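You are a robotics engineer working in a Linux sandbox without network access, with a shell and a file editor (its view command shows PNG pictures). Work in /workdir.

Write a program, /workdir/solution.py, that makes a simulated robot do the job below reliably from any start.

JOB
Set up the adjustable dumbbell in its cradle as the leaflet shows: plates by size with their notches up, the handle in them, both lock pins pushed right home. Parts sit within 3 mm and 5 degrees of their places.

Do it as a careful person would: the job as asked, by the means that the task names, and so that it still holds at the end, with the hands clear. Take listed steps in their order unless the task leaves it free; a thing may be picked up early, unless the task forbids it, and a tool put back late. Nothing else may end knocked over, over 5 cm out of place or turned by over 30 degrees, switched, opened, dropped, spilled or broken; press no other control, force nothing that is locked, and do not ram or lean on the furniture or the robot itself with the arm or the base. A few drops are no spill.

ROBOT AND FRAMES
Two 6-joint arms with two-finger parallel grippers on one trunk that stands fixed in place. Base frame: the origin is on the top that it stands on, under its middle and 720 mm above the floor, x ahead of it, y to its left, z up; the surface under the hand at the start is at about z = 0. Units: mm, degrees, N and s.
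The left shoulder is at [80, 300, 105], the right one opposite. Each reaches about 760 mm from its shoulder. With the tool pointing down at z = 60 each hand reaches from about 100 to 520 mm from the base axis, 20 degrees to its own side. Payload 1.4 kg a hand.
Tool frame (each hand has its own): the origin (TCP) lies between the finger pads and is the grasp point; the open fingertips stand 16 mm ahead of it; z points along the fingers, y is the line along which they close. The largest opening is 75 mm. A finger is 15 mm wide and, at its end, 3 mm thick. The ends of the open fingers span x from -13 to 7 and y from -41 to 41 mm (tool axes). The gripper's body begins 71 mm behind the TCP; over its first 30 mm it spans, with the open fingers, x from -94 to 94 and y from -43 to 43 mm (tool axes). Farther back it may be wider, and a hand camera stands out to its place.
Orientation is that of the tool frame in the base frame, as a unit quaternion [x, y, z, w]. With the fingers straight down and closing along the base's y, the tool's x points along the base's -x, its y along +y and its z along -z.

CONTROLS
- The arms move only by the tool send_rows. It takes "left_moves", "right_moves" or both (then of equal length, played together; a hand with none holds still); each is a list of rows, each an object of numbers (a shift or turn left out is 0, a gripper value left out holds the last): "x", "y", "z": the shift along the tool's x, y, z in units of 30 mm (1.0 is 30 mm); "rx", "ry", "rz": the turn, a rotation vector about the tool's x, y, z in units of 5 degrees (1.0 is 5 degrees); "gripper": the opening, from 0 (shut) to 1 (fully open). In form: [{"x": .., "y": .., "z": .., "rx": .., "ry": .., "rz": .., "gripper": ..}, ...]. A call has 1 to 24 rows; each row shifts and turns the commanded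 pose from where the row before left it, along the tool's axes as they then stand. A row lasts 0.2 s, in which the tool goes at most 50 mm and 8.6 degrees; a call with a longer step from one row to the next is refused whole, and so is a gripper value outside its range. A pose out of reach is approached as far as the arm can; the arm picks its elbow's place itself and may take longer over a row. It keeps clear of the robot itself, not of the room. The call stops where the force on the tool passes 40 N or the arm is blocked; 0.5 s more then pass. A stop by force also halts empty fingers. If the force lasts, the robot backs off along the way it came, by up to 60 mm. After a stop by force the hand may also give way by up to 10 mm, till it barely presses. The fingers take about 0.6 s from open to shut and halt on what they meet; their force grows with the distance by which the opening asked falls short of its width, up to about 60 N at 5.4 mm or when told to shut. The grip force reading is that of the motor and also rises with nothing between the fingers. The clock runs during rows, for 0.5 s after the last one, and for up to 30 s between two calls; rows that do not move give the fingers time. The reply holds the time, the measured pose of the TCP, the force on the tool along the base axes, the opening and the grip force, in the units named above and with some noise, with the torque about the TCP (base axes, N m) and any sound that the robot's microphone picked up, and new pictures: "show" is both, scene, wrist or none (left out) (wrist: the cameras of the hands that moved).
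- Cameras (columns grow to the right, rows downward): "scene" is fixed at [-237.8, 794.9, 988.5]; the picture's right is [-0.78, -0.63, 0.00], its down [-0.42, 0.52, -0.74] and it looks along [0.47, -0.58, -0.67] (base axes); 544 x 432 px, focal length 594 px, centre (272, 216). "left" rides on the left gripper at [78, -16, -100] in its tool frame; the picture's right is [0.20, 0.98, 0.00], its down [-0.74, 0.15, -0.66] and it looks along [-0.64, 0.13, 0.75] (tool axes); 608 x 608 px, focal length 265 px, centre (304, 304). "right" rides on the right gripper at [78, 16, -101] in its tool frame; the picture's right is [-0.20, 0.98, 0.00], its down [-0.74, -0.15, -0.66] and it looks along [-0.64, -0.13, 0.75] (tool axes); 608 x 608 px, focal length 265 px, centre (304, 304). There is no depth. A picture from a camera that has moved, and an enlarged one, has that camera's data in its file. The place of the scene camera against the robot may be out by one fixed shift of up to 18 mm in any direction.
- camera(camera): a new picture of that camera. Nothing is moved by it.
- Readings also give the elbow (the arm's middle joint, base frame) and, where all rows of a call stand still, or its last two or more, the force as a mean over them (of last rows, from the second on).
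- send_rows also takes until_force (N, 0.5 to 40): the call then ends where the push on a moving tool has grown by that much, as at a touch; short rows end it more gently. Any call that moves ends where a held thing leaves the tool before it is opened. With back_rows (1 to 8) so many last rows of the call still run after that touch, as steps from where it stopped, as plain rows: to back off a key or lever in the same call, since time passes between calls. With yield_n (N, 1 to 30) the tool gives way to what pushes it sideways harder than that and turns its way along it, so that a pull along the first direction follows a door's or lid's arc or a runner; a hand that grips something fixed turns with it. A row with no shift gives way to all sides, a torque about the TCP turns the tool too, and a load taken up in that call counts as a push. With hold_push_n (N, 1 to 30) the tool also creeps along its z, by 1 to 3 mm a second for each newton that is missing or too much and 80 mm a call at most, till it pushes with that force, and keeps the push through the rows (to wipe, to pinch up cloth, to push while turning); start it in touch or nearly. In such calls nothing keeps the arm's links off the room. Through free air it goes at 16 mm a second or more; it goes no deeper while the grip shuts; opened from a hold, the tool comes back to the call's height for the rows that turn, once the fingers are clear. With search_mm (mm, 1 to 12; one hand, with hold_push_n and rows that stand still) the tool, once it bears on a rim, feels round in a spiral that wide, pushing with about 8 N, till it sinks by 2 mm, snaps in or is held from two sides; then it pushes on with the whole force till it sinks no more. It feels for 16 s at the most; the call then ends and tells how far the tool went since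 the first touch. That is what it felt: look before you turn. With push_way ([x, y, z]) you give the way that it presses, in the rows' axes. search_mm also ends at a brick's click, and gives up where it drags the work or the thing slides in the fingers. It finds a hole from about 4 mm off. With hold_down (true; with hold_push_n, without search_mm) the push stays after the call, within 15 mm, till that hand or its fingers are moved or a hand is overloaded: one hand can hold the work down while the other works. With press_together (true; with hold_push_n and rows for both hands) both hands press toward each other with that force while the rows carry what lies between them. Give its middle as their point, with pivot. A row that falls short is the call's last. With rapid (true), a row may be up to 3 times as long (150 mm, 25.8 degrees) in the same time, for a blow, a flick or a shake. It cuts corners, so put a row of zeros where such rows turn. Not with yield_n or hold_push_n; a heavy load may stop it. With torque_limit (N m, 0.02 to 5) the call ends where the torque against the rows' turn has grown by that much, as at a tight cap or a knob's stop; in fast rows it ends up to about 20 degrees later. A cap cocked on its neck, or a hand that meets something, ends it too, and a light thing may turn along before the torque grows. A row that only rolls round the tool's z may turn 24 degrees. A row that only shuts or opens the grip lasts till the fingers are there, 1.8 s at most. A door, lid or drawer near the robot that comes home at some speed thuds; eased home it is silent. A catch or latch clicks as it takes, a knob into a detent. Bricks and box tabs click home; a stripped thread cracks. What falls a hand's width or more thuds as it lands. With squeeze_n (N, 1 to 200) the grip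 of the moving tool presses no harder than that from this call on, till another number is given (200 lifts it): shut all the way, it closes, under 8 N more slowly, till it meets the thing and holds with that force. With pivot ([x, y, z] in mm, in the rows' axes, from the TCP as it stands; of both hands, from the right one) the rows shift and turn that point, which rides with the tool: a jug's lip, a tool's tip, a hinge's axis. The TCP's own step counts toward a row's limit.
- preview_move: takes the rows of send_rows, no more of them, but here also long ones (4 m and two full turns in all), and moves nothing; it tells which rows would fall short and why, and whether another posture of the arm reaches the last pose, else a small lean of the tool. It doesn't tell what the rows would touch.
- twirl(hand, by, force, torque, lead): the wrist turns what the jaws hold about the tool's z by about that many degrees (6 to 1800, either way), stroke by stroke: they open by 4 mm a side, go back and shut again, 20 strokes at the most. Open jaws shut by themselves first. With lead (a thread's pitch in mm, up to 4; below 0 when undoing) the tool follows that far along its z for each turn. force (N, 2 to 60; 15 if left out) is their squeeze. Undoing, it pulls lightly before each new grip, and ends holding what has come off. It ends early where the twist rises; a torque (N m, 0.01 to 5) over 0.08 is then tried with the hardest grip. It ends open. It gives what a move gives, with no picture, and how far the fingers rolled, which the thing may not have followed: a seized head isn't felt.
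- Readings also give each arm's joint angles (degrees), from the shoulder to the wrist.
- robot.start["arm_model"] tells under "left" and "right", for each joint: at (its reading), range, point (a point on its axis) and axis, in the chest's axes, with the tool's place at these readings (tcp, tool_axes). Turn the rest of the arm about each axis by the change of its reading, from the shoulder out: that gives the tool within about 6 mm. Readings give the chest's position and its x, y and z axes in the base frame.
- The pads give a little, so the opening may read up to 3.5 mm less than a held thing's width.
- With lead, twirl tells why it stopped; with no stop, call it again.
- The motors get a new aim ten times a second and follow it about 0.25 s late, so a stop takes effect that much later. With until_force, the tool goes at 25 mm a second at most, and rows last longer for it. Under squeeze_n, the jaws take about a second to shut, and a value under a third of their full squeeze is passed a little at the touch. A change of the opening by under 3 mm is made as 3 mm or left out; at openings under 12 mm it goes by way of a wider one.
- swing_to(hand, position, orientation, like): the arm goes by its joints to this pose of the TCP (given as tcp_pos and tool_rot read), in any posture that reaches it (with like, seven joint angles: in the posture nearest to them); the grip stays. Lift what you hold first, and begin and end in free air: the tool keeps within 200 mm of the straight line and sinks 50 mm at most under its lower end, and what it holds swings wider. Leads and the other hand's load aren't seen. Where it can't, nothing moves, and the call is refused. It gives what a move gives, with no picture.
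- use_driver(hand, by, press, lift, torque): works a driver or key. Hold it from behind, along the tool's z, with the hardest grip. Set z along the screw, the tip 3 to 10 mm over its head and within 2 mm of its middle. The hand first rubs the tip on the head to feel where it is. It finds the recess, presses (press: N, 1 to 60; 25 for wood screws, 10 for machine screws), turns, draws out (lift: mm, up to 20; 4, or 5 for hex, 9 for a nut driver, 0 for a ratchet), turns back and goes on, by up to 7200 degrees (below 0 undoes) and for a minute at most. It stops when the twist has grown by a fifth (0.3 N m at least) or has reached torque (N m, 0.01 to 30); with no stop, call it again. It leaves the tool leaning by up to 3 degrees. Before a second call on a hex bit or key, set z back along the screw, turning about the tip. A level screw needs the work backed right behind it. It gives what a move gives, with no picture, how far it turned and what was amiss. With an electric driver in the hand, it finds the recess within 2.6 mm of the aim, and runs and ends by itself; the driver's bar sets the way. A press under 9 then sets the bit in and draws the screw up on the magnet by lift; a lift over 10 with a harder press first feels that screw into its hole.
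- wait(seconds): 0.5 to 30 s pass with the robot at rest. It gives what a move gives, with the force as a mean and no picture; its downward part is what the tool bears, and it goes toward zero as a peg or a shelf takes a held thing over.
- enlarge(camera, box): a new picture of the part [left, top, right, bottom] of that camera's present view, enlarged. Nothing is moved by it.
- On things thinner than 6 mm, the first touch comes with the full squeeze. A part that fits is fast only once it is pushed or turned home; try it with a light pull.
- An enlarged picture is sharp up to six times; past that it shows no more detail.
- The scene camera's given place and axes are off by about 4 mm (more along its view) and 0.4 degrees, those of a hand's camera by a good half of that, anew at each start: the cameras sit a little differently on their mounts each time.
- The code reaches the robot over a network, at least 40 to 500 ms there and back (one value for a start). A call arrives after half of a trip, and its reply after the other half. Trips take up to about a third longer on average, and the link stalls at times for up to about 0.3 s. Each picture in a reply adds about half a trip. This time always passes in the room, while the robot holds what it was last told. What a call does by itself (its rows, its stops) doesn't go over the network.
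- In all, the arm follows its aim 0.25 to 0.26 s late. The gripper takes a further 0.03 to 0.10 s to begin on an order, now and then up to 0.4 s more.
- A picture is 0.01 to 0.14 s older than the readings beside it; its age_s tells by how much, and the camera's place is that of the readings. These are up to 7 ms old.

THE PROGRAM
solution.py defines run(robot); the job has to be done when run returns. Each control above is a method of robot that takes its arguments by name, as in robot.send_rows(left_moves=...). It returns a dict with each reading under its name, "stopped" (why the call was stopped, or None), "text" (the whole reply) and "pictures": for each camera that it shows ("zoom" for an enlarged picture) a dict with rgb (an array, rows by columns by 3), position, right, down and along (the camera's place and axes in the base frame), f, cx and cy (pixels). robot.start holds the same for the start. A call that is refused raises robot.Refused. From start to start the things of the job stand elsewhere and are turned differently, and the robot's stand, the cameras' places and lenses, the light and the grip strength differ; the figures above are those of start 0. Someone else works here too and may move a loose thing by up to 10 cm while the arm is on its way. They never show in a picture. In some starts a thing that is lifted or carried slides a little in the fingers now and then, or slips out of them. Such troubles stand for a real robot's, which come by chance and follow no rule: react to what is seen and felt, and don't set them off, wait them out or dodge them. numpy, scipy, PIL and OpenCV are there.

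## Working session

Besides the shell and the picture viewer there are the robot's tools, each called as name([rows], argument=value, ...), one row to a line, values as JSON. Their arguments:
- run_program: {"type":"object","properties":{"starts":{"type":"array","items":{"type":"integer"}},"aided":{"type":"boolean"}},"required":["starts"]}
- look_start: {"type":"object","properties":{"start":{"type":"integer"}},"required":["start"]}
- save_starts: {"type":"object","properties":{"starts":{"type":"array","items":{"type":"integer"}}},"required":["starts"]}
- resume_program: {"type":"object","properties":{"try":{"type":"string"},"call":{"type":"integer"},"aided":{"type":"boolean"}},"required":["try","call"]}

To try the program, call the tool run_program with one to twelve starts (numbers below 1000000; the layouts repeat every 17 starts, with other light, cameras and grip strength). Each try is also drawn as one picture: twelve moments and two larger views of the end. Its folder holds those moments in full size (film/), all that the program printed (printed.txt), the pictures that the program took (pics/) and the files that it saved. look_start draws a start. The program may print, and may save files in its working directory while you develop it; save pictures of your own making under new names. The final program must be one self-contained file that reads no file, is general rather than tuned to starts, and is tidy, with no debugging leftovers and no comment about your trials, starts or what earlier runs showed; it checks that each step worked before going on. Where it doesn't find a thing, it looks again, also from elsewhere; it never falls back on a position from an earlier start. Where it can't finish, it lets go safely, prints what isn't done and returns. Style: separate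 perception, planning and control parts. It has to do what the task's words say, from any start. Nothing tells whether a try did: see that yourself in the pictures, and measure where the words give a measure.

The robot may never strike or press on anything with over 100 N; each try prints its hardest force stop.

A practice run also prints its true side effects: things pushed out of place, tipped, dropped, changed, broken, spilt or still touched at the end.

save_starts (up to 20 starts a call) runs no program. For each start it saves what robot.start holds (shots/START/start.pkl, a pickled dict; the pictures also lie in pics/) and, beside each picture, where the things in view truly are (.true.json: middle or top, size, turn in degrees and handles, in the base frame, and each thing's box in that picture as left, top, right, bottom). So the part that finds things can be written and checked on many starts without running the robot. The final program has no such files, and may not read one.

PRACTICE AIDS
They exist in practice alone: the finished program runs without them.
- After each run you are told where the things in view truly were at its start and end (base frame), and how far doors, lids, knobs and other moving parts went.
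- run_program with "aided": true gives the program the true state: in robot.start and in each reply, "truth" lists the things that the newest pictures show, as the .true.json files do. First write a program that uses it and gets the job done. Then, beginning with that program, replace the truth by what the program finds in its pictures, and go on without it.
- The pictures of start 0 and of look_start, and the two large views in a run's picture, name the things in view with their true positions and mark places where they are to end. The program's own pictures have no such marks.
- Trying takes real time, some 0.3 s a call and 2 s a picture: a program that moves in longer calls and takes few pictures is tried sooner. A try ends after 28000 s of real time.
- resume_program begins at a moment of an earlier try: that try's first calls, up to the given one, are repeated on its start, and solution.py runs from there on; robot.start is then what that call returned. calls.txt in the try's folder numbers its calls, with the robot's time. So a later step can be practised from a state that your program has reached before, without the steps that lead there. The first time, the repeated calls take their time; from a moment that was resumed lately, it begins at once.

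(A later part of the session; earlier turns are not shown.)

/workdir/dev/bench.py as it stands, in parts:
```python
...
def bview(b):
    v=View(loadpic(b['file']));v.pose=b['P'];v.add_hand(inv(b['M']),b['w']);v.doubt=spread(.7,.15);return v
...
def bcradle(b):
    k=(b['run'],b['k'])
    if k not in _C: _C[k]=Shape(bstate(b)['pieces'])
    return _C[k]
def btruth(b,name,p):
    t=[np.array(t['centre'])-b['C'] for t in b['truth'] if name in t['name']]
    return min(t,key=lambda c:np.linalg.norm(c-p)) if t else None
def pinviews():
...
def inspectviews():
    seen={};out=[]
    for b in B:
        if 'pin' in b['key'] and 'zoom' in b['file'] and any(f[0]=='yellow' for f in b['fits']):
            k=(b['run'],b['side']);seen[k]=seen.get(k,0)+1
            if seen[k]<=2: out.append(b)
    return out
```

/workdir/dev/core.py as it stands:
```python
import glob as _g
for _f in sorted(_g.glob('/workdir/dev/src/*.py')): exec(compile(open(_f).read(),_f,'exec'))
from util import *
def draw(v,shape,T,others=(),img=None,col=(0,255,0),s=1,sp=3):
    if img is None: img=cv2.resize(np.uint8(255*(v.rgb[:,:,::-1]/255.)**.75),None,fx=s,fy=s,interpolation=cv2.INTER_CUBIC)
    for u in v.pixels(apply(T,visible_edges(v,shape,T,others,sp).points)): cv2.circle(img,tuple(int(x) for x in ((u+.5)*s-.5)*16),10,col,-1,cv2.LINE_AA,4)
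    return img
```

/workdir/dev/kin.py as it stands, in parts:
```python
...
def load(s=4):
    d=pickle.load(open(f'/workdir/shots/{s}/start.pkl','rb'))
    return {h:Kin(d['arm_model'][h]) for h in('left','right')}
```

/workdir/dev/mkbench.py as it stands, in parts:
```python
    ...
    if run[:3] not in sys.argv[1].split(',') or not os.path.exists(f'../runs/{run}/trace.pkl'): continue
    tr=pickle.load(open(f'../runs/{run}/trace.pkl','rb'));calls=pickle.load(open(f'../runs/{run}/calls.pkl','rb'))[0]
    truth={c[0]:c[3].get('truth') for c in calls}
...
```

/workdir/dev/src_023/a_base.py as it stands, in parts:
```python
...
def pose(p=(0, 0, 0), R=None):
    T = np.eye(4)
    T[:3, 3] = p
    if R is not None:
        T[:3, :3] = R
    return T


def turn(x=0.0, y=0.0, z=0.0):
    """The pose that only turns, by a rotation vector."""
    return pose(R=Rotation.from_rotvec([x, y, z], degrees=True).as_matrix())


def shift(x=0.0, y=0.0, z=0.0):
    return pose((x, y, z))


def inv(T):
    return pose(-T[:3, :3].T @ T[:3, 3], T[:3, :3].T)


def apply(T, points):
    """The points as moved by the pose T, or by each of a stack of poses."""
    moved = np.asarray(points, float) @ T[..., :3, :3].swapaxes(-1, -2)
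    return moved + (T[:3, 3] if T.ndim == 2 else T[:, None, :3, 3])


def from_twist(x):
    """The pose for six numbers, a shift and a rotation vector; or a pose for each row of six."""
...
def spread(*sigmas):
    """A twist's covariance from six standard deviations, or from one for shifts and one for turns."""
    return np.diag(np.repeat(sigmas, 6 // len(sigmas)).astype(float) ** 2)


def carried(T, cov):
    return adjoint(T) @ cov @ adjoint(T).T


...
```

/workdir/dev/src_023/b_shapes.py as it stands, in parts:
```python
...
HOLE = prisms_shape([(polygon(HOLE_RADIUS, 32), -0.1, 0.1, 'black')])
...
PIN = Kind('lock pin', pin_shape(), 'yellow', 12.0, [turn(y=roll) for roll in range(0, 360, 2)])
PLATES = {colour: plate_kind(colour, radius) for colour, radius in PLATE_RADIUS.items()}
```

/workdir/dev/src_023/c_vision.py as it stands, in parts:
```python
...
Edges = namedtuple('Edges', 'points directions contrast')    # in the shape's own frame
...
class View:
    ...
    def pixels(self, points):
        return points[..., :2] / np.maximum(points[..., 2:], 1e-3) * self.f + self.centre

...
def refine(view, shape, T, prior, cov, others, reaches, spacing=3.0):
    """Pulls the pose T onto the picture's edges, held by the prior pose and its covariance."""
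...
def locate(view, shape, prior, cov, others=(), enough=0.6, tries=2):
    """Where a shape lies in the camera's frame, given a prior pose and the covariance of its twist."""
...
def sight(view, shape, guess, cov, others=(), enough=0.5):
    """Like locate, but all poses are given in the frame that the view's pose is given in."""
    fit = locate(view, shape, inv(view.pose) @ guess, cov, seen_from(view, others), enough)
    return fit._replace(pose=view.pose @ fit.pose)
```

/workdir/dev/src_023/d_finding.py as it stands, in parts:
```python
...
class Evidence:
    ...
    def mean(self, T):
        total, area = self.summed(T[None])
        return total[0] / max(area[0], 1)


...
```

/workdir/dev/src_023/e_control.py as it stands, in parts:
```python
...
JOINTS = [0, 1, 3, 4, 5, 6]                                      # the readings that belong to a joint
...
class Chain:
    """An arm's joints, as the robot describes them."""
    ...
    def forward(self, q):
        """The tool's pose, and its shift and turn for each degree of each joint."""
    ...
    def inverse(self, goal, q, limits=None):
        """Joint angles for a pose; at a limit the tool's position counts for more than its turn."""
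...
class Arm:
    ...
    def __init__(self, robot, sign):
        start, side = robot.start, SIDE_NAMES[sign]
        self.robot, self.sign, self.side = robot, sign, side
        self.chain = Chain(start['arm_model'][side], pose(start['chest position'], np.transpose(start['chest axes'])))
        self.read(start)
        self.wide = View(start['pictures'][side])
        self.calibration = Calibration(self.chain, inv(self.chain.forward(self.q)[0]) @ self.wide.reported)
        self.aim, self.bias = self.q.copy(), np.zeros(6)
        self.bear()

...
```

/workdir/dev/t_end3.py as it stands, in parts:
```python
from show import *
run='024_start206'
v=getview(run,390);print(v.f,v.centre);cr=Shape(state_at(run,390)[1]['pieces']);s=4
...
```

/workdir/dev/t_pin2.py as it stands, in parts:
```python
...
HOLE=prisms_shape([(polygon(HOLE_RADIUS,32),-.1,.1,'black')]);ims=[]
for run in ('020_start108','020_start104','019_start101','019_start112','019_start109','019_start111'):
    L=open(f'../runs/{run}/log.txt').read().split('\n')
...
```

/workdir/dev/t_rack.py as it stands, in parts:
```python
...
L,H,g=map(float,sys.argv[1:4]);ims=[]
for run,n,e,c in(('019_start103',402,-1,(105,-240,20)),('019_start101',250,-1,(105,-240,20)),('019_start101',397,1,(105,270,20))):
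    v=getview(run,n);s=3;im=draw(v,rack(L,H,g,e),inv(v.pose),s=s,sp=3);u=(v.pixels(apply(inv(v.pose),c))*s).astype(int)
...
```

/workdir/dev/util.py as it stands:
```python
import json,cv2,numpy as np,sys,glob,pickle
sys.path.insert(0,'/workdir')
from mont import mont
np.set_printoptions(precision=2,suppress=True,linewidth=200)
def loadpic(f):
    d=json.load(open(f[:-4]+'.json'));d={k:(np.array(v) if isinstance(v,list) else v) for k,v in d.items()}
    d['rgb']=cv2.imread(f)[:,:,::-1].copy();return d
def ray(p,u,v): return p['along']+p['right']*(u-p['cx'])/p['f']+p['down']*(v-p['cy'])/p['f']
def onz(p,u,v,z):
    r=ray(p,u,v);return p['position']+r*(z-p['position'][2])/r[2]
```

```bash
cd /workdir/dev; export OMP_NUM_THREADS=1 OPENBLAS_NUM_THREADS=1; cat > t_w2.py <<'P'
from bench import *
import core
G=core.__dict__
ve0=visible_edges
def ve(view, shape, T, others, spacing):
    e=ve0(view,shape,T,others,spacing)
    light=e.contrast.mean(1,keepdims=True);tint=e.contrast-light
    c=np.where(np.linalg.norm(tint,axis=1,keepdims=True)>0.5,tint+KEEP*light,e.contrast)
    ok=np.linalg.norm(e.contrast,axis=1)>LEAST if shape.pieces[0][1]=='grey' else np.ones(len(c),bool)
    ok&=(np.linalg.norm(tint,axis=1)>0.02)|(shape.pieces[0][1]!='grey')|SHADE
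    return Edges(e.points[ok],e.directions[ok],c[ok])
if __name__=='__main__':
  PV=[(b,H) for b,H in pinviews() if abs(apply(b['P']@H,[0,-96,0])[1])>158][::2];IV=inspectviews()
  PV=[PV[k] for k in (0,2,3,9,12,13,17,22,25,29,30,33,47,50,54,58)];print([(b['run'][-3:],b['side'][0]) for b,H in PV]);print([(b['run'][-3:],b['side'][0]) for b in IV])
  G['visible_edges']=ve
  for KEEP,LEAST,SHADE in eval(sys.argv[1]):
    r=[];r2=[]
    for b,H in PV:
        v=bview(b);cr=bcradle(b);e=1 if b['side']=='left' else -1
        f=locate(v,cr,inv(v.pose),carried(v.pose,spread(1.5,.4)),[(PIN.shape,H)],.62,1);v.pose=inv(f.pose)
        home=turn(z=90-90*e)@shift(0,157.8,36)
        h=sight(v,HOLE,home,spread(2,.05,2,.05,.05,.05),[(PLATES['red'].blocks,shift(0,e*152.8,62)),(PIN.shape,v.pose@H)],.5)
        r.append([f.support,h.support,*(h.pose[:3,3]-home[:3,3])[::2]])
    for b in IV:
        v=bview(b);cr=bcradle(b);e=1 if b['side']=='left' else -1;home=turn(z=90-90*e)@shift(0,157.8,36)
        f=locate(v,cr,inv(v.pose),carried(v.pose,spread(1.5,.4)),[(PIN.shape,inv(v.pose)@home)],.62,1);v.pose=inv(f.pose)
        h=sight(v,PIN.shape,home,spread(0.7, 4, 0.7, 0.5, 0.1, 0.5),[(cr,np.eye(4))]);p=apply(h.pose,[0,-37,0]);t=btruth(b,'pin',p)
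        r2.append([f.support,h.support,e*(p-t)[1] if t is not None else np.nan])
    r,r2=np.array(r),np.array(r2)
    print(KEEP,LEAST,SHADE,'end sup %.2f'%r[:,0].mean(),'hole z',r[:,3].round(1),'\n   insp sup %.2f'%r2[:,0].mean(),r2[:,2].round(1),flush=True)
P
(python3 -W ignore t_w2.py "[(0,.25,True),(0,.25,False)]" > /tmp/o1 &  python3 -W ignore t_w2.py "[(1,.25,False),(.3,.25,False)]" > /tmp/o2; wait); cat /tmp/o1; tail -n +3 /tmp/o2
```

```text
[('101', 'l'), ('101', 'r'), ('101', 'r'), ('105', 'r'), ('109', 'r'), ('109', 'r'), ('111', 'r'), ('112', 'r'), ('104', 'r'), ('108', 'r'), ('108', 'r'), ('108', 'r'), ('202', 'r'), ('203', 'r'), ('205', 'r'), ('206', 'r')]
[('101', 'l'), ('101', 'r'), ('103', 'l'), ('103', 'r'), ('105', 'l'), ('105', 'r'), ('109', 'l'), ('109', 'r'), ('111', 'l'), ('111', 'r'), ('112', 'l'), ('112', 'r'), ('104', 'l'), ('104', 'r'), ('108', 'l'), ('108', 'r'), ('202', 'l'), ('202', 'r'), ('202', 'r'), ('203', 'l'), ('203', 'r'), ('205', 'l'), ('205', 'r'), ('206', 'l'), ('206', 'r'), ('206', 'r')]
0 0.25 True end sup 0.46 hole z [-1.  -0.   2.9  2.6  2.7  2.9  0.2  2.8  2.5  0.2  0.9  5.1  3.1  0.3 -0.   0.2] 
   insp sup 0.33 [ -0.2  -1.4  -0.9  -1.1  -0.1  -0.8  -1.   -1.3  -2.   -2.4  -0.1  -0.6   0.8  -0.8   0.2 -81.3   0.8   4.7   1.6  -0.1  -0.9  -0.9  -0.6  -1.8  -2.5  -0.2]
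0 0.25 False end sup 0.58 hole z [-1.  -0.   0.4  0.6  3.1  3.1 -0.   1.2  2.9  0.3  1.4  5.   3.1  0.6 -0.1  0.4] 
   insp sup 0.36 [ -0.4   0.9  -1.   -0.8  -0.3   0.1  -1.1  -2.5  -2.2  -3.   -0.3   0.3   0.7  -1.6   0.1 -82.7  -1.2   2.2   1.6  -0.3   0.3  -1.1   0.3  -1.9  -1.4  -0.7]
1 0.25 False end sup 0.60 hole z [0.5 3.1 2.9 2.9 3.6 3.8 3.1 3.9 3.7 3.8 0.8 0.6 3.6 3.7 0.6 3.3] 
   insp sup 0.38 [ -0.2  -1.    1.4  -1.   -0.3  -1.8  -1.2  -1.6  -2.3  -0.1  -0.3  -1.7   0.8  -1.7   0.1 -82.9  -1.3  -1.6  -2.7  -0.2  -0.1  -1.2  -1.5  -2.   -3.4  -3.7]
0.3 0.25 False end sup 0.61 hole z [ 1.7 -0.   0.2  2.7  3.2  3.3  0.3  3.6  3.2  1.   0.4  4.8  3.3  3.9  0.2  2.2] 
   insp sup 0.37 [ -0.3   1.2  -1.1  -1.   -0.4   0.2  -1.3  -2.6  -2.2  -3.3  -0.3  -1.6   0.6  -1.6   0.2 -82.9  -1.3  -3.9   1.7  -0.2  -2.1  -1.1  -1.5   0.1  -2.2  -0.7]
```

```bash
cd /workdir/dev; export OMP_NUM_THREADS=1 OPENBLAS_NUM_THREADS=1; cat > t_w3.py <<'P'
from bench import *
PV=[(b,H) for b,H in pinviews() if abs(apply(b['P']@H,[0,-96,0])[1])>158]
ims=[]
for run,side in (('024_start202','left'),('024_start202','right'),('019_start109','left'),('019_start109','right')):
    b,H=[x for x in PV if x[0]['run']==run and x[0]['side']==side][1]
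    v=bview(b);cr=bcradle(b);e=1 if side=='left' else -1;home=turn(z=90-90*e)@shift(0,157.8,36)
    h=sight(v,HOLE,home,spread(2,.05,2,.05,.05,.05),[(PLATES['red'].blocks,shift(0,e*152.8,62)),(PIN.shape,v.pose@H)],.5)
    d=h.pose[:3,3]-home[:3,3];print(run,side,b['n'],d.round(1),b['orient'],'pin true-est',(btruth(b,'pin',apply(v.pose@H,[0,-37,0]))-apply(v.pose@H,[0,-37,0])).round(1))
    v.pose=shift(*-d)@v.pose;s=3;u=int(v.pixels(apply(inv(v.pose),home[:3,3]))[0]*s)
    im=cv2.resize(np.uint8(255*(v.rgb[:,:,::-1]/255.)**.55),None,fx=s,fy=s,interpolation=cv2.INTER_CUBIC)
    ims.append(draw(v,cr,inv(v.pose),[(PIN.shape,H)],img=im,s=s,sp=2.5)[:150*s,max(0,u-380):max(0,u-380)+760])
cv2.imwrite('/tmp/a.png',np.vstack([np.hstack(ims[:2]),np.hstack(ims[2:])]))
P
python3 -W ignore t_w3.py
```

```text
024_start202 left 357 [-0.2 -0.   0. ] (0.7, 315, '') pin true-est [-1.6 -0.9 -0.8]
024_start202 right 416 [-0.3  0.   3.3] (0.33, 316, '') pin true-est [ 0.8 -2.3 -0.9]
019_start109 left 365 [ 0.1 -0.   0.1] (0.64, 246, '') pin true-est [-1.3 -0.7 -1.6]
019_start109 right 406 [-0.6  0.   3.2] (0.44, 245, '') pin true-est [ 0.3 -2.  -1. ]
```

View /tmp/a.png

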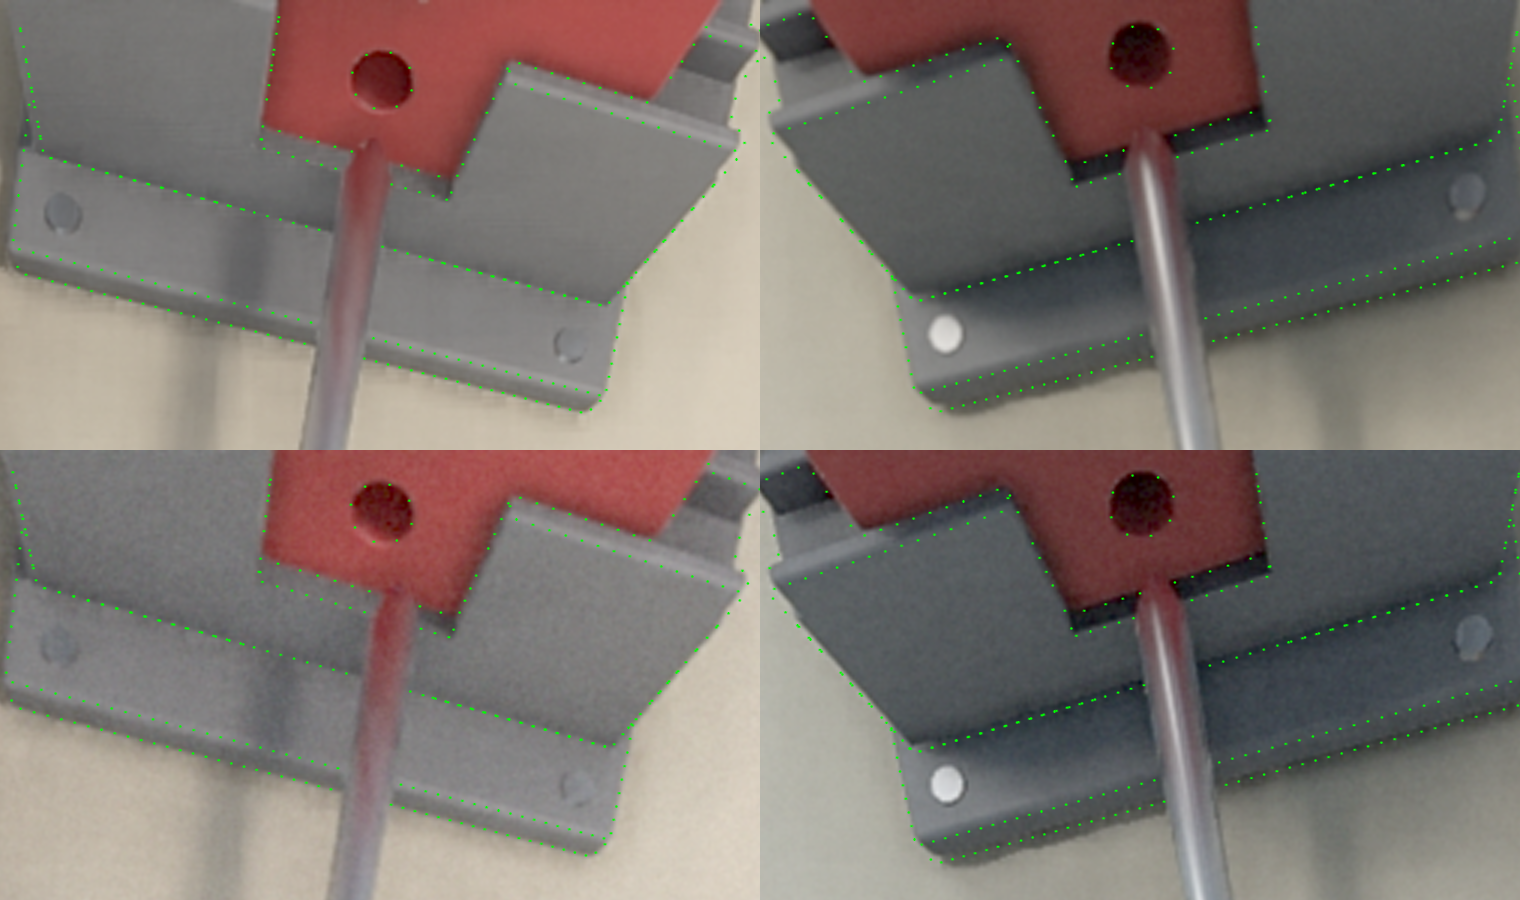

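```bash
cd /workdir/dev; export OMP_NUM_THREADS=1 OPENBLAS_NUM_THREADS=1; cat > t_w4.py <<'P'
from bench import *
import core
G=core.__dict__
ve0=visible_edges
def classes(e):
    light=e.contrast.mean(1,keepdims=True);tint=np.linalg.norm(e.contrast-light,axis=1)
    hole=np.hypot(e.points[:,0],e.points[:,2]-36)<6
    return np.where(hole,'hole',np.where(tint>.5,'hue',np.where(tint<.02,'shade',np.where(e.points[:,2]<.1,'foot','sil'))))
def ve(view, shape, T, others, spacing):
    e=ve0(view,shape,T,others,spacing)
    if shape.pieces[0][1]!='grey': return e
    k=classes(e);light=e.contrast.mean(1,keepdims=True)
    c=np.where((k=='hue')[:,None],e.contrast-light*(1-KEEP),e.contrast)
    ok=np.isin(k,USE)
    return Edges(e.points[ok],e.directions[ok],c[ok])
if __name__=='__main__':
  PV=[(b,H) for b,H in pinviews() if abs(apply(b['P']@H,[0,-96,0])[1])>158][::2]
  PV=[PV[k] for k in (0,2,9,12,13,22,25,29,33,47,58)];print([(b['run'][-3:],b['side'][0]) for b,H in PV])
  data=[]
  for b,H in PV:
        v=bview(b);cr=bcradle(b);e=1 if b['side']=='left' else -1;home=turn(z=90-90*e)@shift(0,157.8,36)
        h=sight(v,HOLE,home,spread(2,.05,2,.05,.05,.05),[(PLATES['red'].blocks,shift(0,e*152.8,62)),(PIN.shape,v.pose@H)],.5)
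        d=h.pose[:3,3]-home[:3,3];d=np.array([d[0],-e*d[2]*.4,d[2]*.5]);data.append((b,v,cr,H,home,v.pose,shift(*-d)@v.pose,e))
  G['visible_edges']=ve
  for KEEP,USE in eval(sys.argv[1]):
    USE=USE.split();out=[]
    for b,v,cr,H,home,P0,P1,e in data:
        o=[]
        for P in (P0,P1):
            f=refine(v,cr,inv(P),inv(P),carried(v.pose,spread(1.5,.4)),[(PIN.shape,H)],(5,4,3,2,2));v.pose=inv(f.pose)
            h=sight(v,HOLE,home,spread(2,.05,2,.05,.05,.05),[(PLATES['red'].blocks,shift(0,e*152.8,62)),(PIN.shape,v.pose@H)],.5)
            p=apply(v.pose@H,[0,-37,0]);o.append('%.2f/%.1f'%(f.support,(h.pose-home)[2,3]))
        out.append(' '.join(o)+' %s'%(btruth(b,'pin',p)-p).round(1)[1:])
    print(KEEP,USE,f.count,'\n  ',' | '.join(out),flush=True)
P
(python3 -W ignore t_w4.py "[(1,'hole hue shade foot sil'),(0,'hole hue foot sil')]" > /tmp/o1 &  python3 -W ignore t_w4.py "[(0,'hole hue sil'),(0,'hole hue')]" > /tmp/o2; wait); cat /tmp/o1; tail -n +2 /tmp/o2
```

```text
[('101', 'l'), ('101', 'r'), ('105', 'r'), ('109', 'r'), ('109', 'r'), ('112', 'r'), ('104', 'r'), ('108', 'r'), ('108', 'r'), ('202', 'r'), ('206', 'r')]
1 ['hole', 'hue', 'shade', 'foot', 'sil'] 237 
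   0.68/0.5 0.68/0.5 [-0.5 -1.5] | 0.47/2.7 0.57/0.6 [-1.8  1.2] | 0.44/2.8 0.59/0.5 [-0.7  0.6] | 0.45/3.3 0.48/0.3 [-1.3  1.3] | 0.42/3.6 0.47/0.5 [-1.5  1.2] | 0.45/3.1 0.60/0.6 [-1.5  1.5] | 0.44/3.3 0.46/0.3 [-1.2  1.4] | 0.45/3.2 0.59/0.5 [-1.7  0.8] | 0.58/0.6 0.58/0.6 [-1.5  3.5] | 0.41/3.5 0.39/0.4 [-1.2  1.2] | 0.45/2.8 0.38/0.5 [-0.3 -0.4]
0 ['hole', 'hue', 'foot', 'sil'] 112 
   0.81/0.5 0.82/0.5 [-0.4 -1.3] | 0.54/2.9 0.68/0.2 [-2.4  2.1] | 0.49/3.0 0.65/0.3 [-0.8  1. ] | 0.52/3.6 0.58/0.1 [-1.2  1.4] | 0.50/3.8 0.56/0.1 [-1.2  1.1] | 0.49/3.6 0.65/0.6 [-1.6  1.6] | 0.52/3.7 0.53/0.1 [-0.9  1.3] | 0.54/3.7 0.68/0.3 [-1.6  0.9] | 0.62/0.4 0.62/0.4 [-1.3  3.5] | 0.51/3.4 0.52/0.2 [-1.   1.1] | 0.52/3.0 0.48/0.3 [-0.3 -0.3]
0 ['hole', 'hue', 'sil'] 73 
   0.73/0.4 0.73/0.3 [-0.7 -1.5] | 0.71/0.2 0.68/0.1 [-2.   1.7] | 0.74/0.2 0.74/0.2 [-0.4  0.6] | 0.72/0.1 0.74/0.0 [-1.   1.2] | 0.69/0.0 0.70/-0.0 [-0.9  0.8] | 0.79/0.2 0.79/0.1 [-1.   1.3] | 0.65/-0.0 0.68/-0.1 [-0.6  1. ] | 0.77/0.2 0.78/0.1 [-1.3  0.7] | 0.76/0.1 0.77/0.1 [-0.8  3.2] | 0.73/0.3 0.74/0.2 [-1.   1.1] | 0.66/0.0 0.67/-0.0 [-0.1 -0.2]
0 ['hole', 'hue'] 32 
   0.85/0.3 0.86/0.3 [-0.9 -1.7] | 0.83/0.2 0.83/0.1 [-2.1  1.7] | 0.79/0.2 0.80/0.1 [-0.8  1.1] | 0.73/0.3 0.78/0.1 [-0.7  0.7] | 0.77/0.1 0.79/-0.0 [-0.5  0.3] | 0.81/0.2 0.82/0.1 [-1.1  1.5] | 0.67/-0.1 0.69/-0.2 [-0.1  0.5] | 0.81/0.2 0.84/0.1 [-1.   0.3] | 0.79/0.1 0.79/0.1 [-0.7  3. ] | 0.69/0.3 0.71/0.2 [-0.8  1. ] | 0.57/-0.0 0.58/-0.1 [ 0.2 -0.6]
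```

```bash
cd /workdir/runs; python3 - <<'P'
import cv2,numpy as np
fs=['203/619_right','203/621_right','203/623_right','203/625_right','203/627_right','203/630_right','203/632_right','203/573_left','203/523_left','203/525_left','203/533_left','203/535_left']
ims=[]
for f in fs:
    s,n=f.split('/');im=cv2.imread(f'023_start{s}/pics/{n}.png')[:380,114:494];im=np.uint8(255*(im/255.)**.7);cv2.putText(im,f,(4,16),0,.55,(0,255,255));ims.append(im)
cv2.imwrite('/tmp/a.png',np.vstack([np.hstack(ims[k:k+4]) for k in (0,4,8)]))
P
ls 023_start203/pics | grep png | awk -F_ '$1>440' | tr '\n' ' '
```

```text
442_left.png 444_left.png 446_left.png 448_left.png 450_left.png 452_left.png 454_left.png 457_left.png 459_left.png 461_left.png 463_left.png 465_left.png 467_left.png 469_left.png 471_left.png 473_left.png 475_left.png 477_left.png 479_left.png 482_left.png 484_left.png 486_left.png 488_left.png 490_left.png 492_left.png 494_left.png 496_left.png 498_left.png 500_left.png 502_left.png 504_left.png 509_zoom.png 512_left.png 514_left.png 516_left.png 518_left.png 521_left.png 523_left.png 525_left.png 533_left.png 535_left.png 545_left.png 547_left.png 549_left.png 556_left.png 558_left.png 560_left.png 562_left.png 564_left.png 566_left.png 568_left.png 570_left.png 573_left.png 575_left.png 577_left.png 579_left.png 581_left.png 583_left.png 585_left.png 587_left.png 589_left.png 591_left.png 595_zoom.png 600_left.png 602_right.png 604_right.png 606_right.png 608_right.png 613_right.png 615_right.png 617_right.png 619_right.png 621_right.png 623_right.png 625_right.png 627_right.png 630_right.png 632_right.png 636_zoom.png 640_right.png 
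```

View /tmp/a.png

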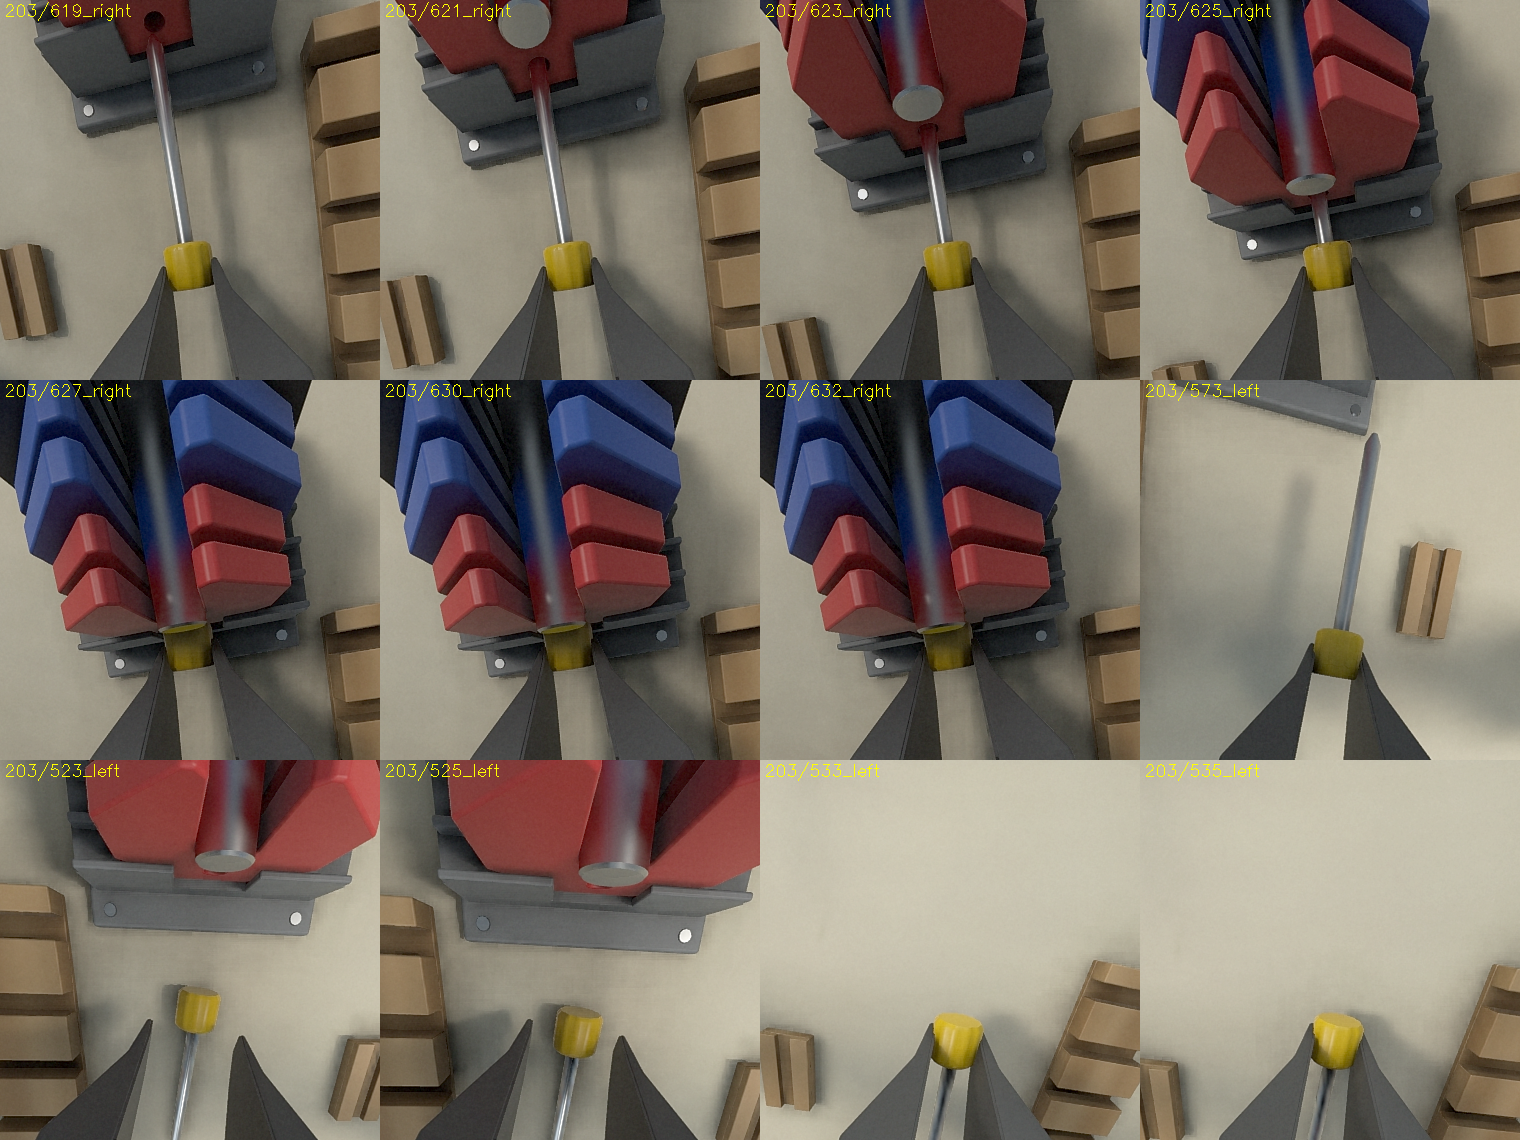

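```bash
cd /workdir/runs; python3 - <<'P'
import cv2,numpy as np
fs=[f'203/{n}_left' for n in (442,444,446,448,450,452,454,457,459,461,463,465,467,469,471,473,475,477,479,482,484,486,488,490,492,494,496,498,500,502,504)]+['203/509_zoom']
ims=[]
for f in fs:
    s,n=f.split('/');im=cv2.imread(f'023_start{s}/pics/{n}.png')
    im=im[:330,184:424] if 'left' in f else cv2.resize(im,(240,330));im=np.uint8(255*(im/255.)**.7);im=cv2.resize(im,None,fx=.8,fy=.8,interpolation=cv2.INTER_AREA);cv2.putText(im,n,(4,16),0,.55,(0,255,255));ims.append(im)
cv2.imwrite('/tmp/a.png',np.vstack([np.hstack(ims[k:k+8]) for k in (0,8,16,24)]))
P
```

```text
(no output)
```

View /tmp/a.png

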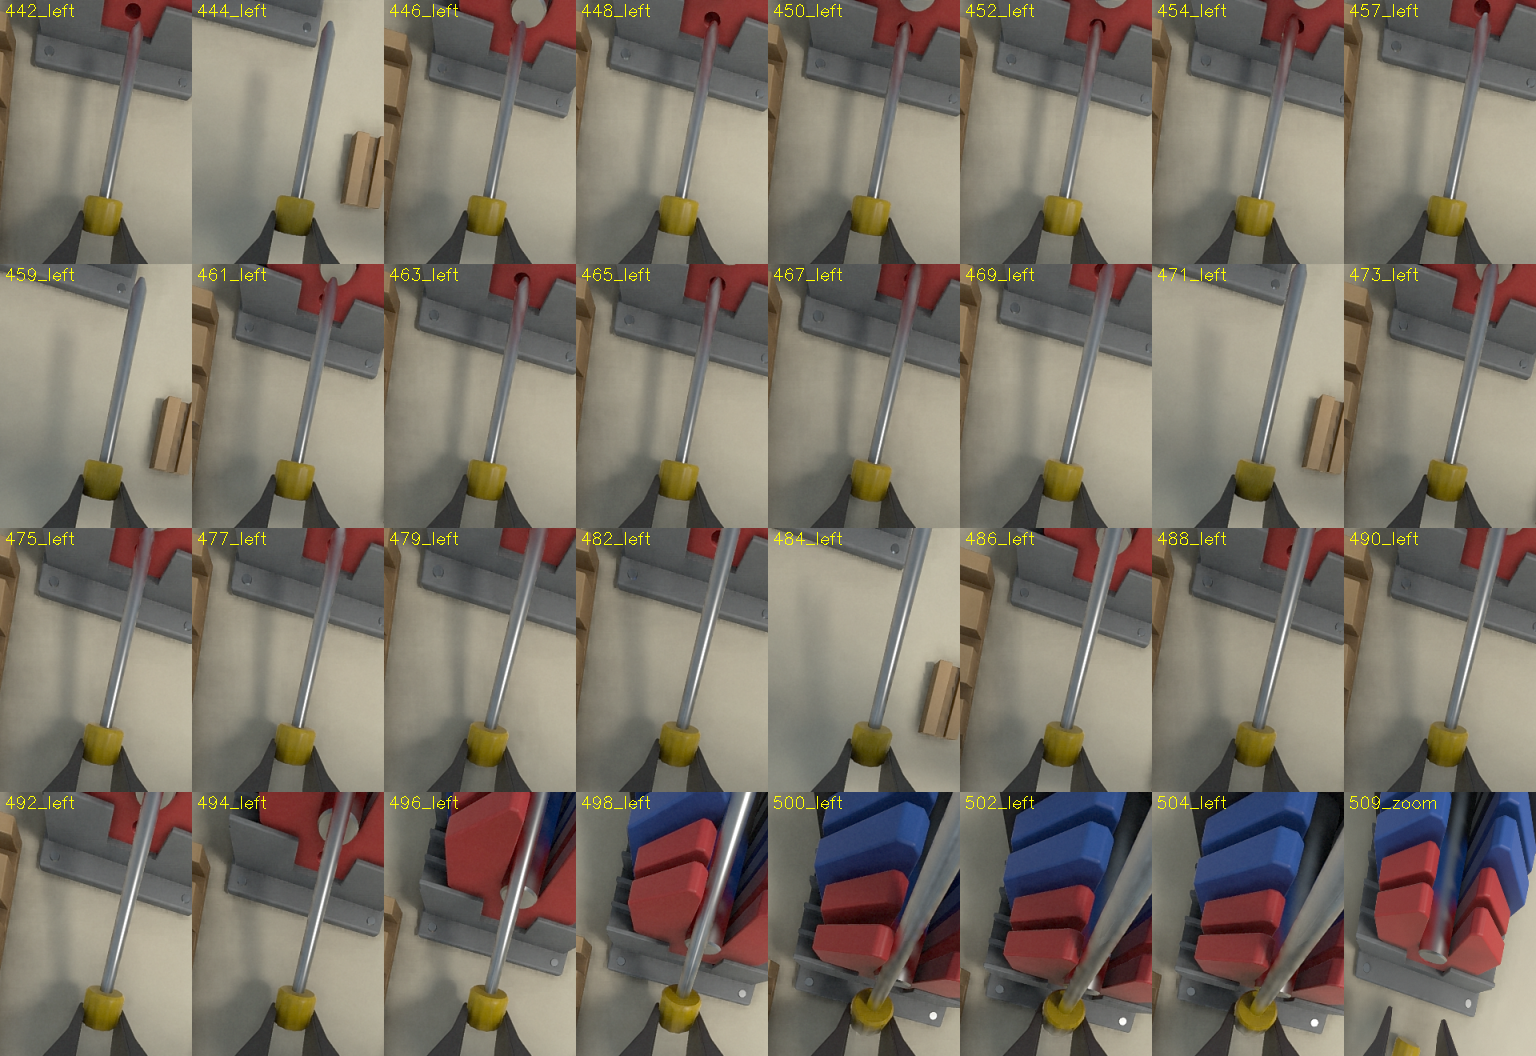

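```bash
cd /workdir/runs; ls 023_start203/pics | grep png | awk -F_ '$1>415 && $1<445' | tr '\n' ' '; python3 - <<'P'
import cv2,numpy as np,glob
ns=sorted(int(f.split('/')[-1].split('_')[0]) for f in glob.glob('023_start203/pics/*left.png'))
ns=[n for n in ns if 428<n<470 and n not in(444,446,459,461)][-15:]
ims=[]
for n in ns:
    im=cv2.imread(f'023_start203/pics/{n}_left.png')[:100,300:400];im=np.uint8(255*(im/255.)**.7);im=cv2.resize(im,None,fx=3,fy=3,interpolation=cv2.INTER_CUBIC);cv2.putText(im,str(n),(4,16),0,.55,(0,255,255));ims.append(im)
cv2.imwrite('/tmp/a.png',np.vstack([np.hstack(ims[k:k+5]) for k in (0,5,10)]))
P
```

```text
416_left.png 418_left.png 420_left.png 422_left.png 428_left.png 430_left.png 432_left.png 434_left.png 436_left.png 438_left.png 440_left.png 442_left.png 444_left.png 
```

View /tmp/a.png

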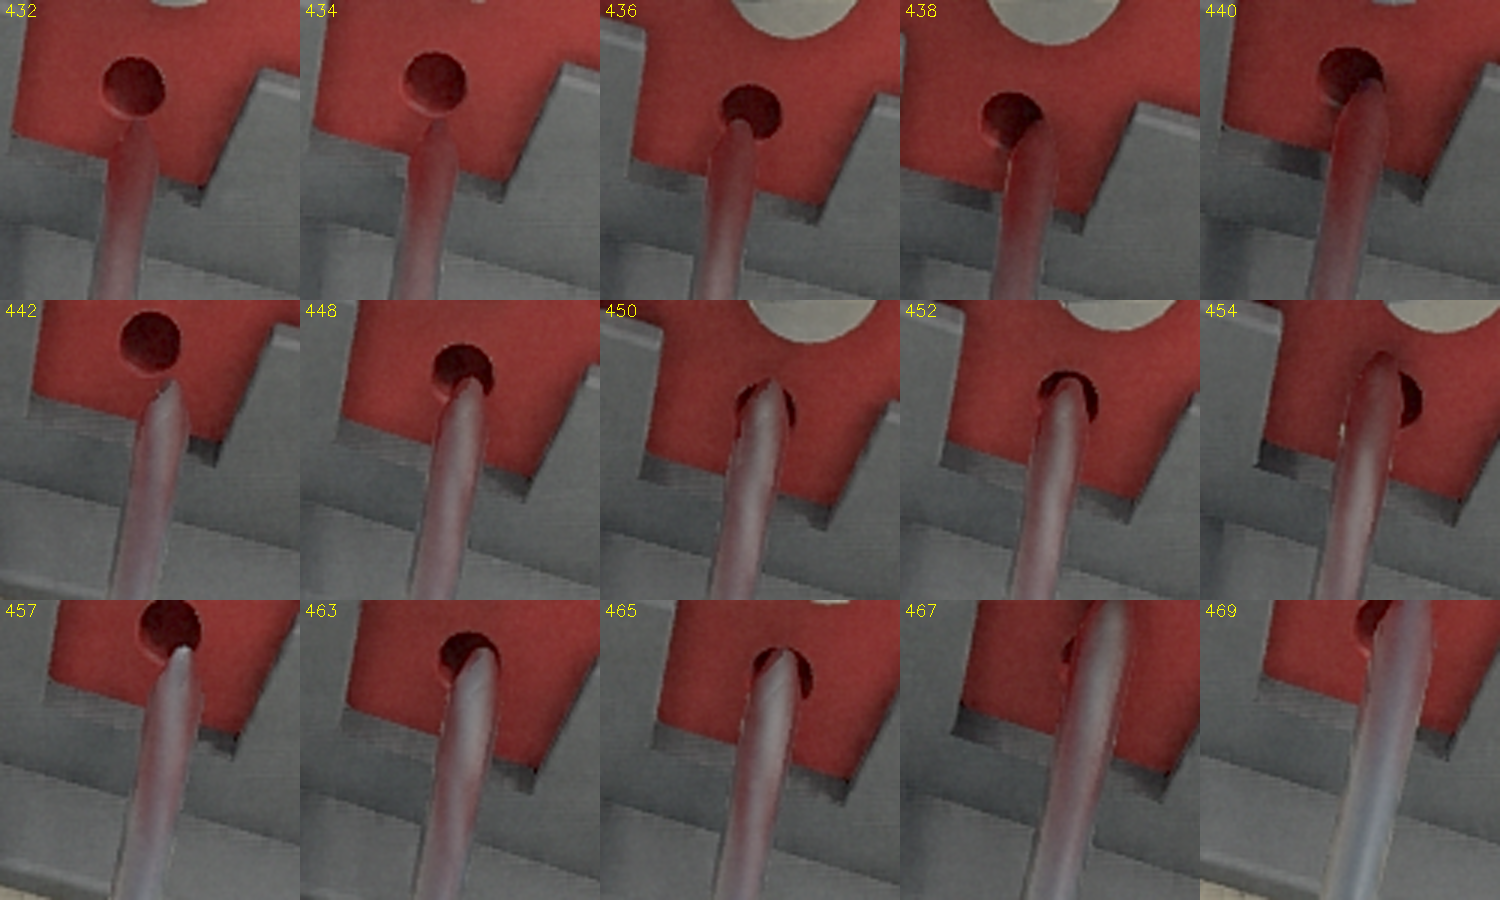

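```bash
cd /workdir/dev; export OMP_NUM_THREADS=1 OPENBLAS_NUM_THREADS=1; cat > t_fr.py <<'P'
from core import *
def series(run,side):
    calls,st=pickle.load(open(f'../runs/{run}/calls.pkl','rb'))
    ch=Chain(st['arm_model'][side],pose(st['chest position'],np.transpose(st['chest axes'])))
    def rd(r): return ch.inverse(pose(r[f'{side}_tcp_pos'],Rotation.from_quat(r[f'{side}_tool_rot']).as_matrix()),np.array(r[f'{side}_joint angles'])[JOINTS])
    q=rd(st);T=ch.forward(q)[0];aim=q.copy();out=[]
    for n,name,k,o,_ in calls:
        rows=k.get(f'{side}_moves')
        if not rows: continue
        A=[aim]
        for r in rows:
            T=T@from_twist(np.array([r.get(x,0) for x in('x','y','z','rx','ry','rz')])*np.repeat([30,5],3));aim=ch.inverse(T,aim);A.append(aim)
        q1=rd(o);out.append(dict(n=n,A=np.array(A),q0=q,q=q1,w=o[f'{side}_width'],F=np.array(o[f'{side}_contact_force']),stop=o['stopped'],rows=len(rows)));q=q1
        if o['stopped']: break
    return ch,out
if __name__=='__main__':
  np.set_printoptions(precision=2,suppress=True,linewidth=200);D={}
  for run in ['019_start101','019_start103','019_start105','019_start109','019_start111','019_start112','020_start104','020_start108','024_start202','024_start203','024_start205','024_start206']:
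    for side in('left','right'):
        ch,S=series(run,side);D[run,side]=(ch,S);fr=[];sd=[]
        for j in range(6):
            X=[];Y=[]
            for s in S:
                A=s['A'][:,j]
                if s['w']<30 and s['w']>5 and not 20<s['w']<25 or s['rows']==24: continue
                k=np.argmax(np.abs(A-A[-1])[::-1]>1.5)
                if k==0: continue
                seg=A[len(A)-1-k:];d=np.sign(seg[-1]-seg[0])
                if (np.diff(seg)*d<-.02).any(): continue
                X.append([1,d]);Y.append(A[-1]-s['q'][j])
            X,Y=np.array(X),np.array(Y);c=np.linalg.lstsq(X,Y,rcond=None)[0];fr.append(c[1]);sd.append(1.48*np.median(np.abs(Y-X@c)))
        print(run,side[0],np.array(fr),'sd',np.array(sd))
  pickle.dump(D,open('fr.pkl','wb'))
P
python3 -W ignore t_fr.py
```

```text
019_start101 l [0.32 0.54 0.43 0.46 0.44 0.34] sd [0.15 0.28 0.32 0.33 0.35 0.16]
019_start101 r [0.17 0.66 0.58 0.37 0.37 0.35] sd [0.22 0.6  0.6  0.4  0.56 0.28]
019_start103 l [0.44 0.53 0.46 0.31 0.47 0.37] sd [0.23 0.31 0.34 0.46 0.47 0.25]
019_start103 r [0.36 0.52 0.52 0.39 0.57 0.41] sd [0.23 0.32 0.39 0.37 0.56 0.33]
019_start105 l [0.21 0.52 0.58 0.42 0.7  0.38] sd [0.2  0.23 0.24 0.33 0.5  0.2 ]
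019_start105 r [0.22 0.62 0.47 0.38 0.45 0.41] sd [0.23 0.34 0.28 0.2  0.52 0.22]
019_start109 l [0.22 0.54 0.52 0.33 0.53 0.34] sd [0.16 0.35 0.18 0.46 0.46 0.26]
019_start109 r [0.27 0.58 0.52 0.34 0.81 0.42] sd [0.15 0.17 0.18 0.19 1.16 0.27]
019_start111 l [0.3  0.5  0.53 0.49 0.95 0.41] sd [0.22 0.26 0.21 0.37 0.89 0.39]
019_start111 r [0.32 0.54 0.49 0.33 0.53 0.45] sd [0.2  0.51 0.42 0.34 0.38 0.29]
019_start112 l [0.33 0.59 0.45 0.4  0.68 0.38] sd [0.19 0.25 0.27 0.4  0.58 0.13]
019_start112 r [0.19 0.61 0.54 0.48 0.34 0.41] sd [0.18 0.45 0.38 0.3  0.34 0.3 ]
020_start104 l [0.2  0.54 0.62 0.44 0.29 0.35] sd [0.24 0.23 0.3  0.4  0.49 0.3 ]
020_start104 r [0.29 0.56 0.53 0.43 0.62 0.45] sd [0.21 0.35 0.28 0.38 0.37 0.23]
020_start108 l [0.21 0.87 2.18 2.06 0.38 0.39] sd [0.13 0.64 5.19 4.72 0.09 0.21]
020_start108 r [0.32 1.01 2.55 2.24 0.36 0.39] sd [0.21 0.76 5.54 5.13 0.16 0.  ]
024_start202 l [0.31 0.56 0.5  0.4  0.61 0.48] sd [0.36 0.17 0.18 0.24 0.41 0.31]
024_start202 r [0.39 0.53 0.55 0.44 1.15 0.39] sd [0.24 0.24 0.13 0.23 1.66 0.22]
024_start203 l [0.27 0.6  0.5  0.47 0.84 0.38] sd [0.29 0.28 0.2  0.25 1.48 0.18]
024_start203 r [0.25 0.57 0.48 0.32 0.64 0.31] sd [0.28 0.35 0.22 0.3  0.4  0.12]
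024_start205 l [0.3  0.48 0.52 0.25 0.69 0.41] sd [0.23 0.28 0.22 0.26 0.94 0.17]
024_start205 r [0.25 0.55 0.52 0.47 0.56 0.39] sd [0.25 0.27 0.29 0.3  0.56 0.37]
024_start206 l [0.33 0.56 0.64 0.57 0.35 0.46] sd [0.16 0.25 0.22 0.31 0.32 0.19]
024_start206 r [0.46 0.63 0.5  0.79 2.07 0.51] sd [0.33 0.19 0.24 1.11 0.28 0.3 ]
```

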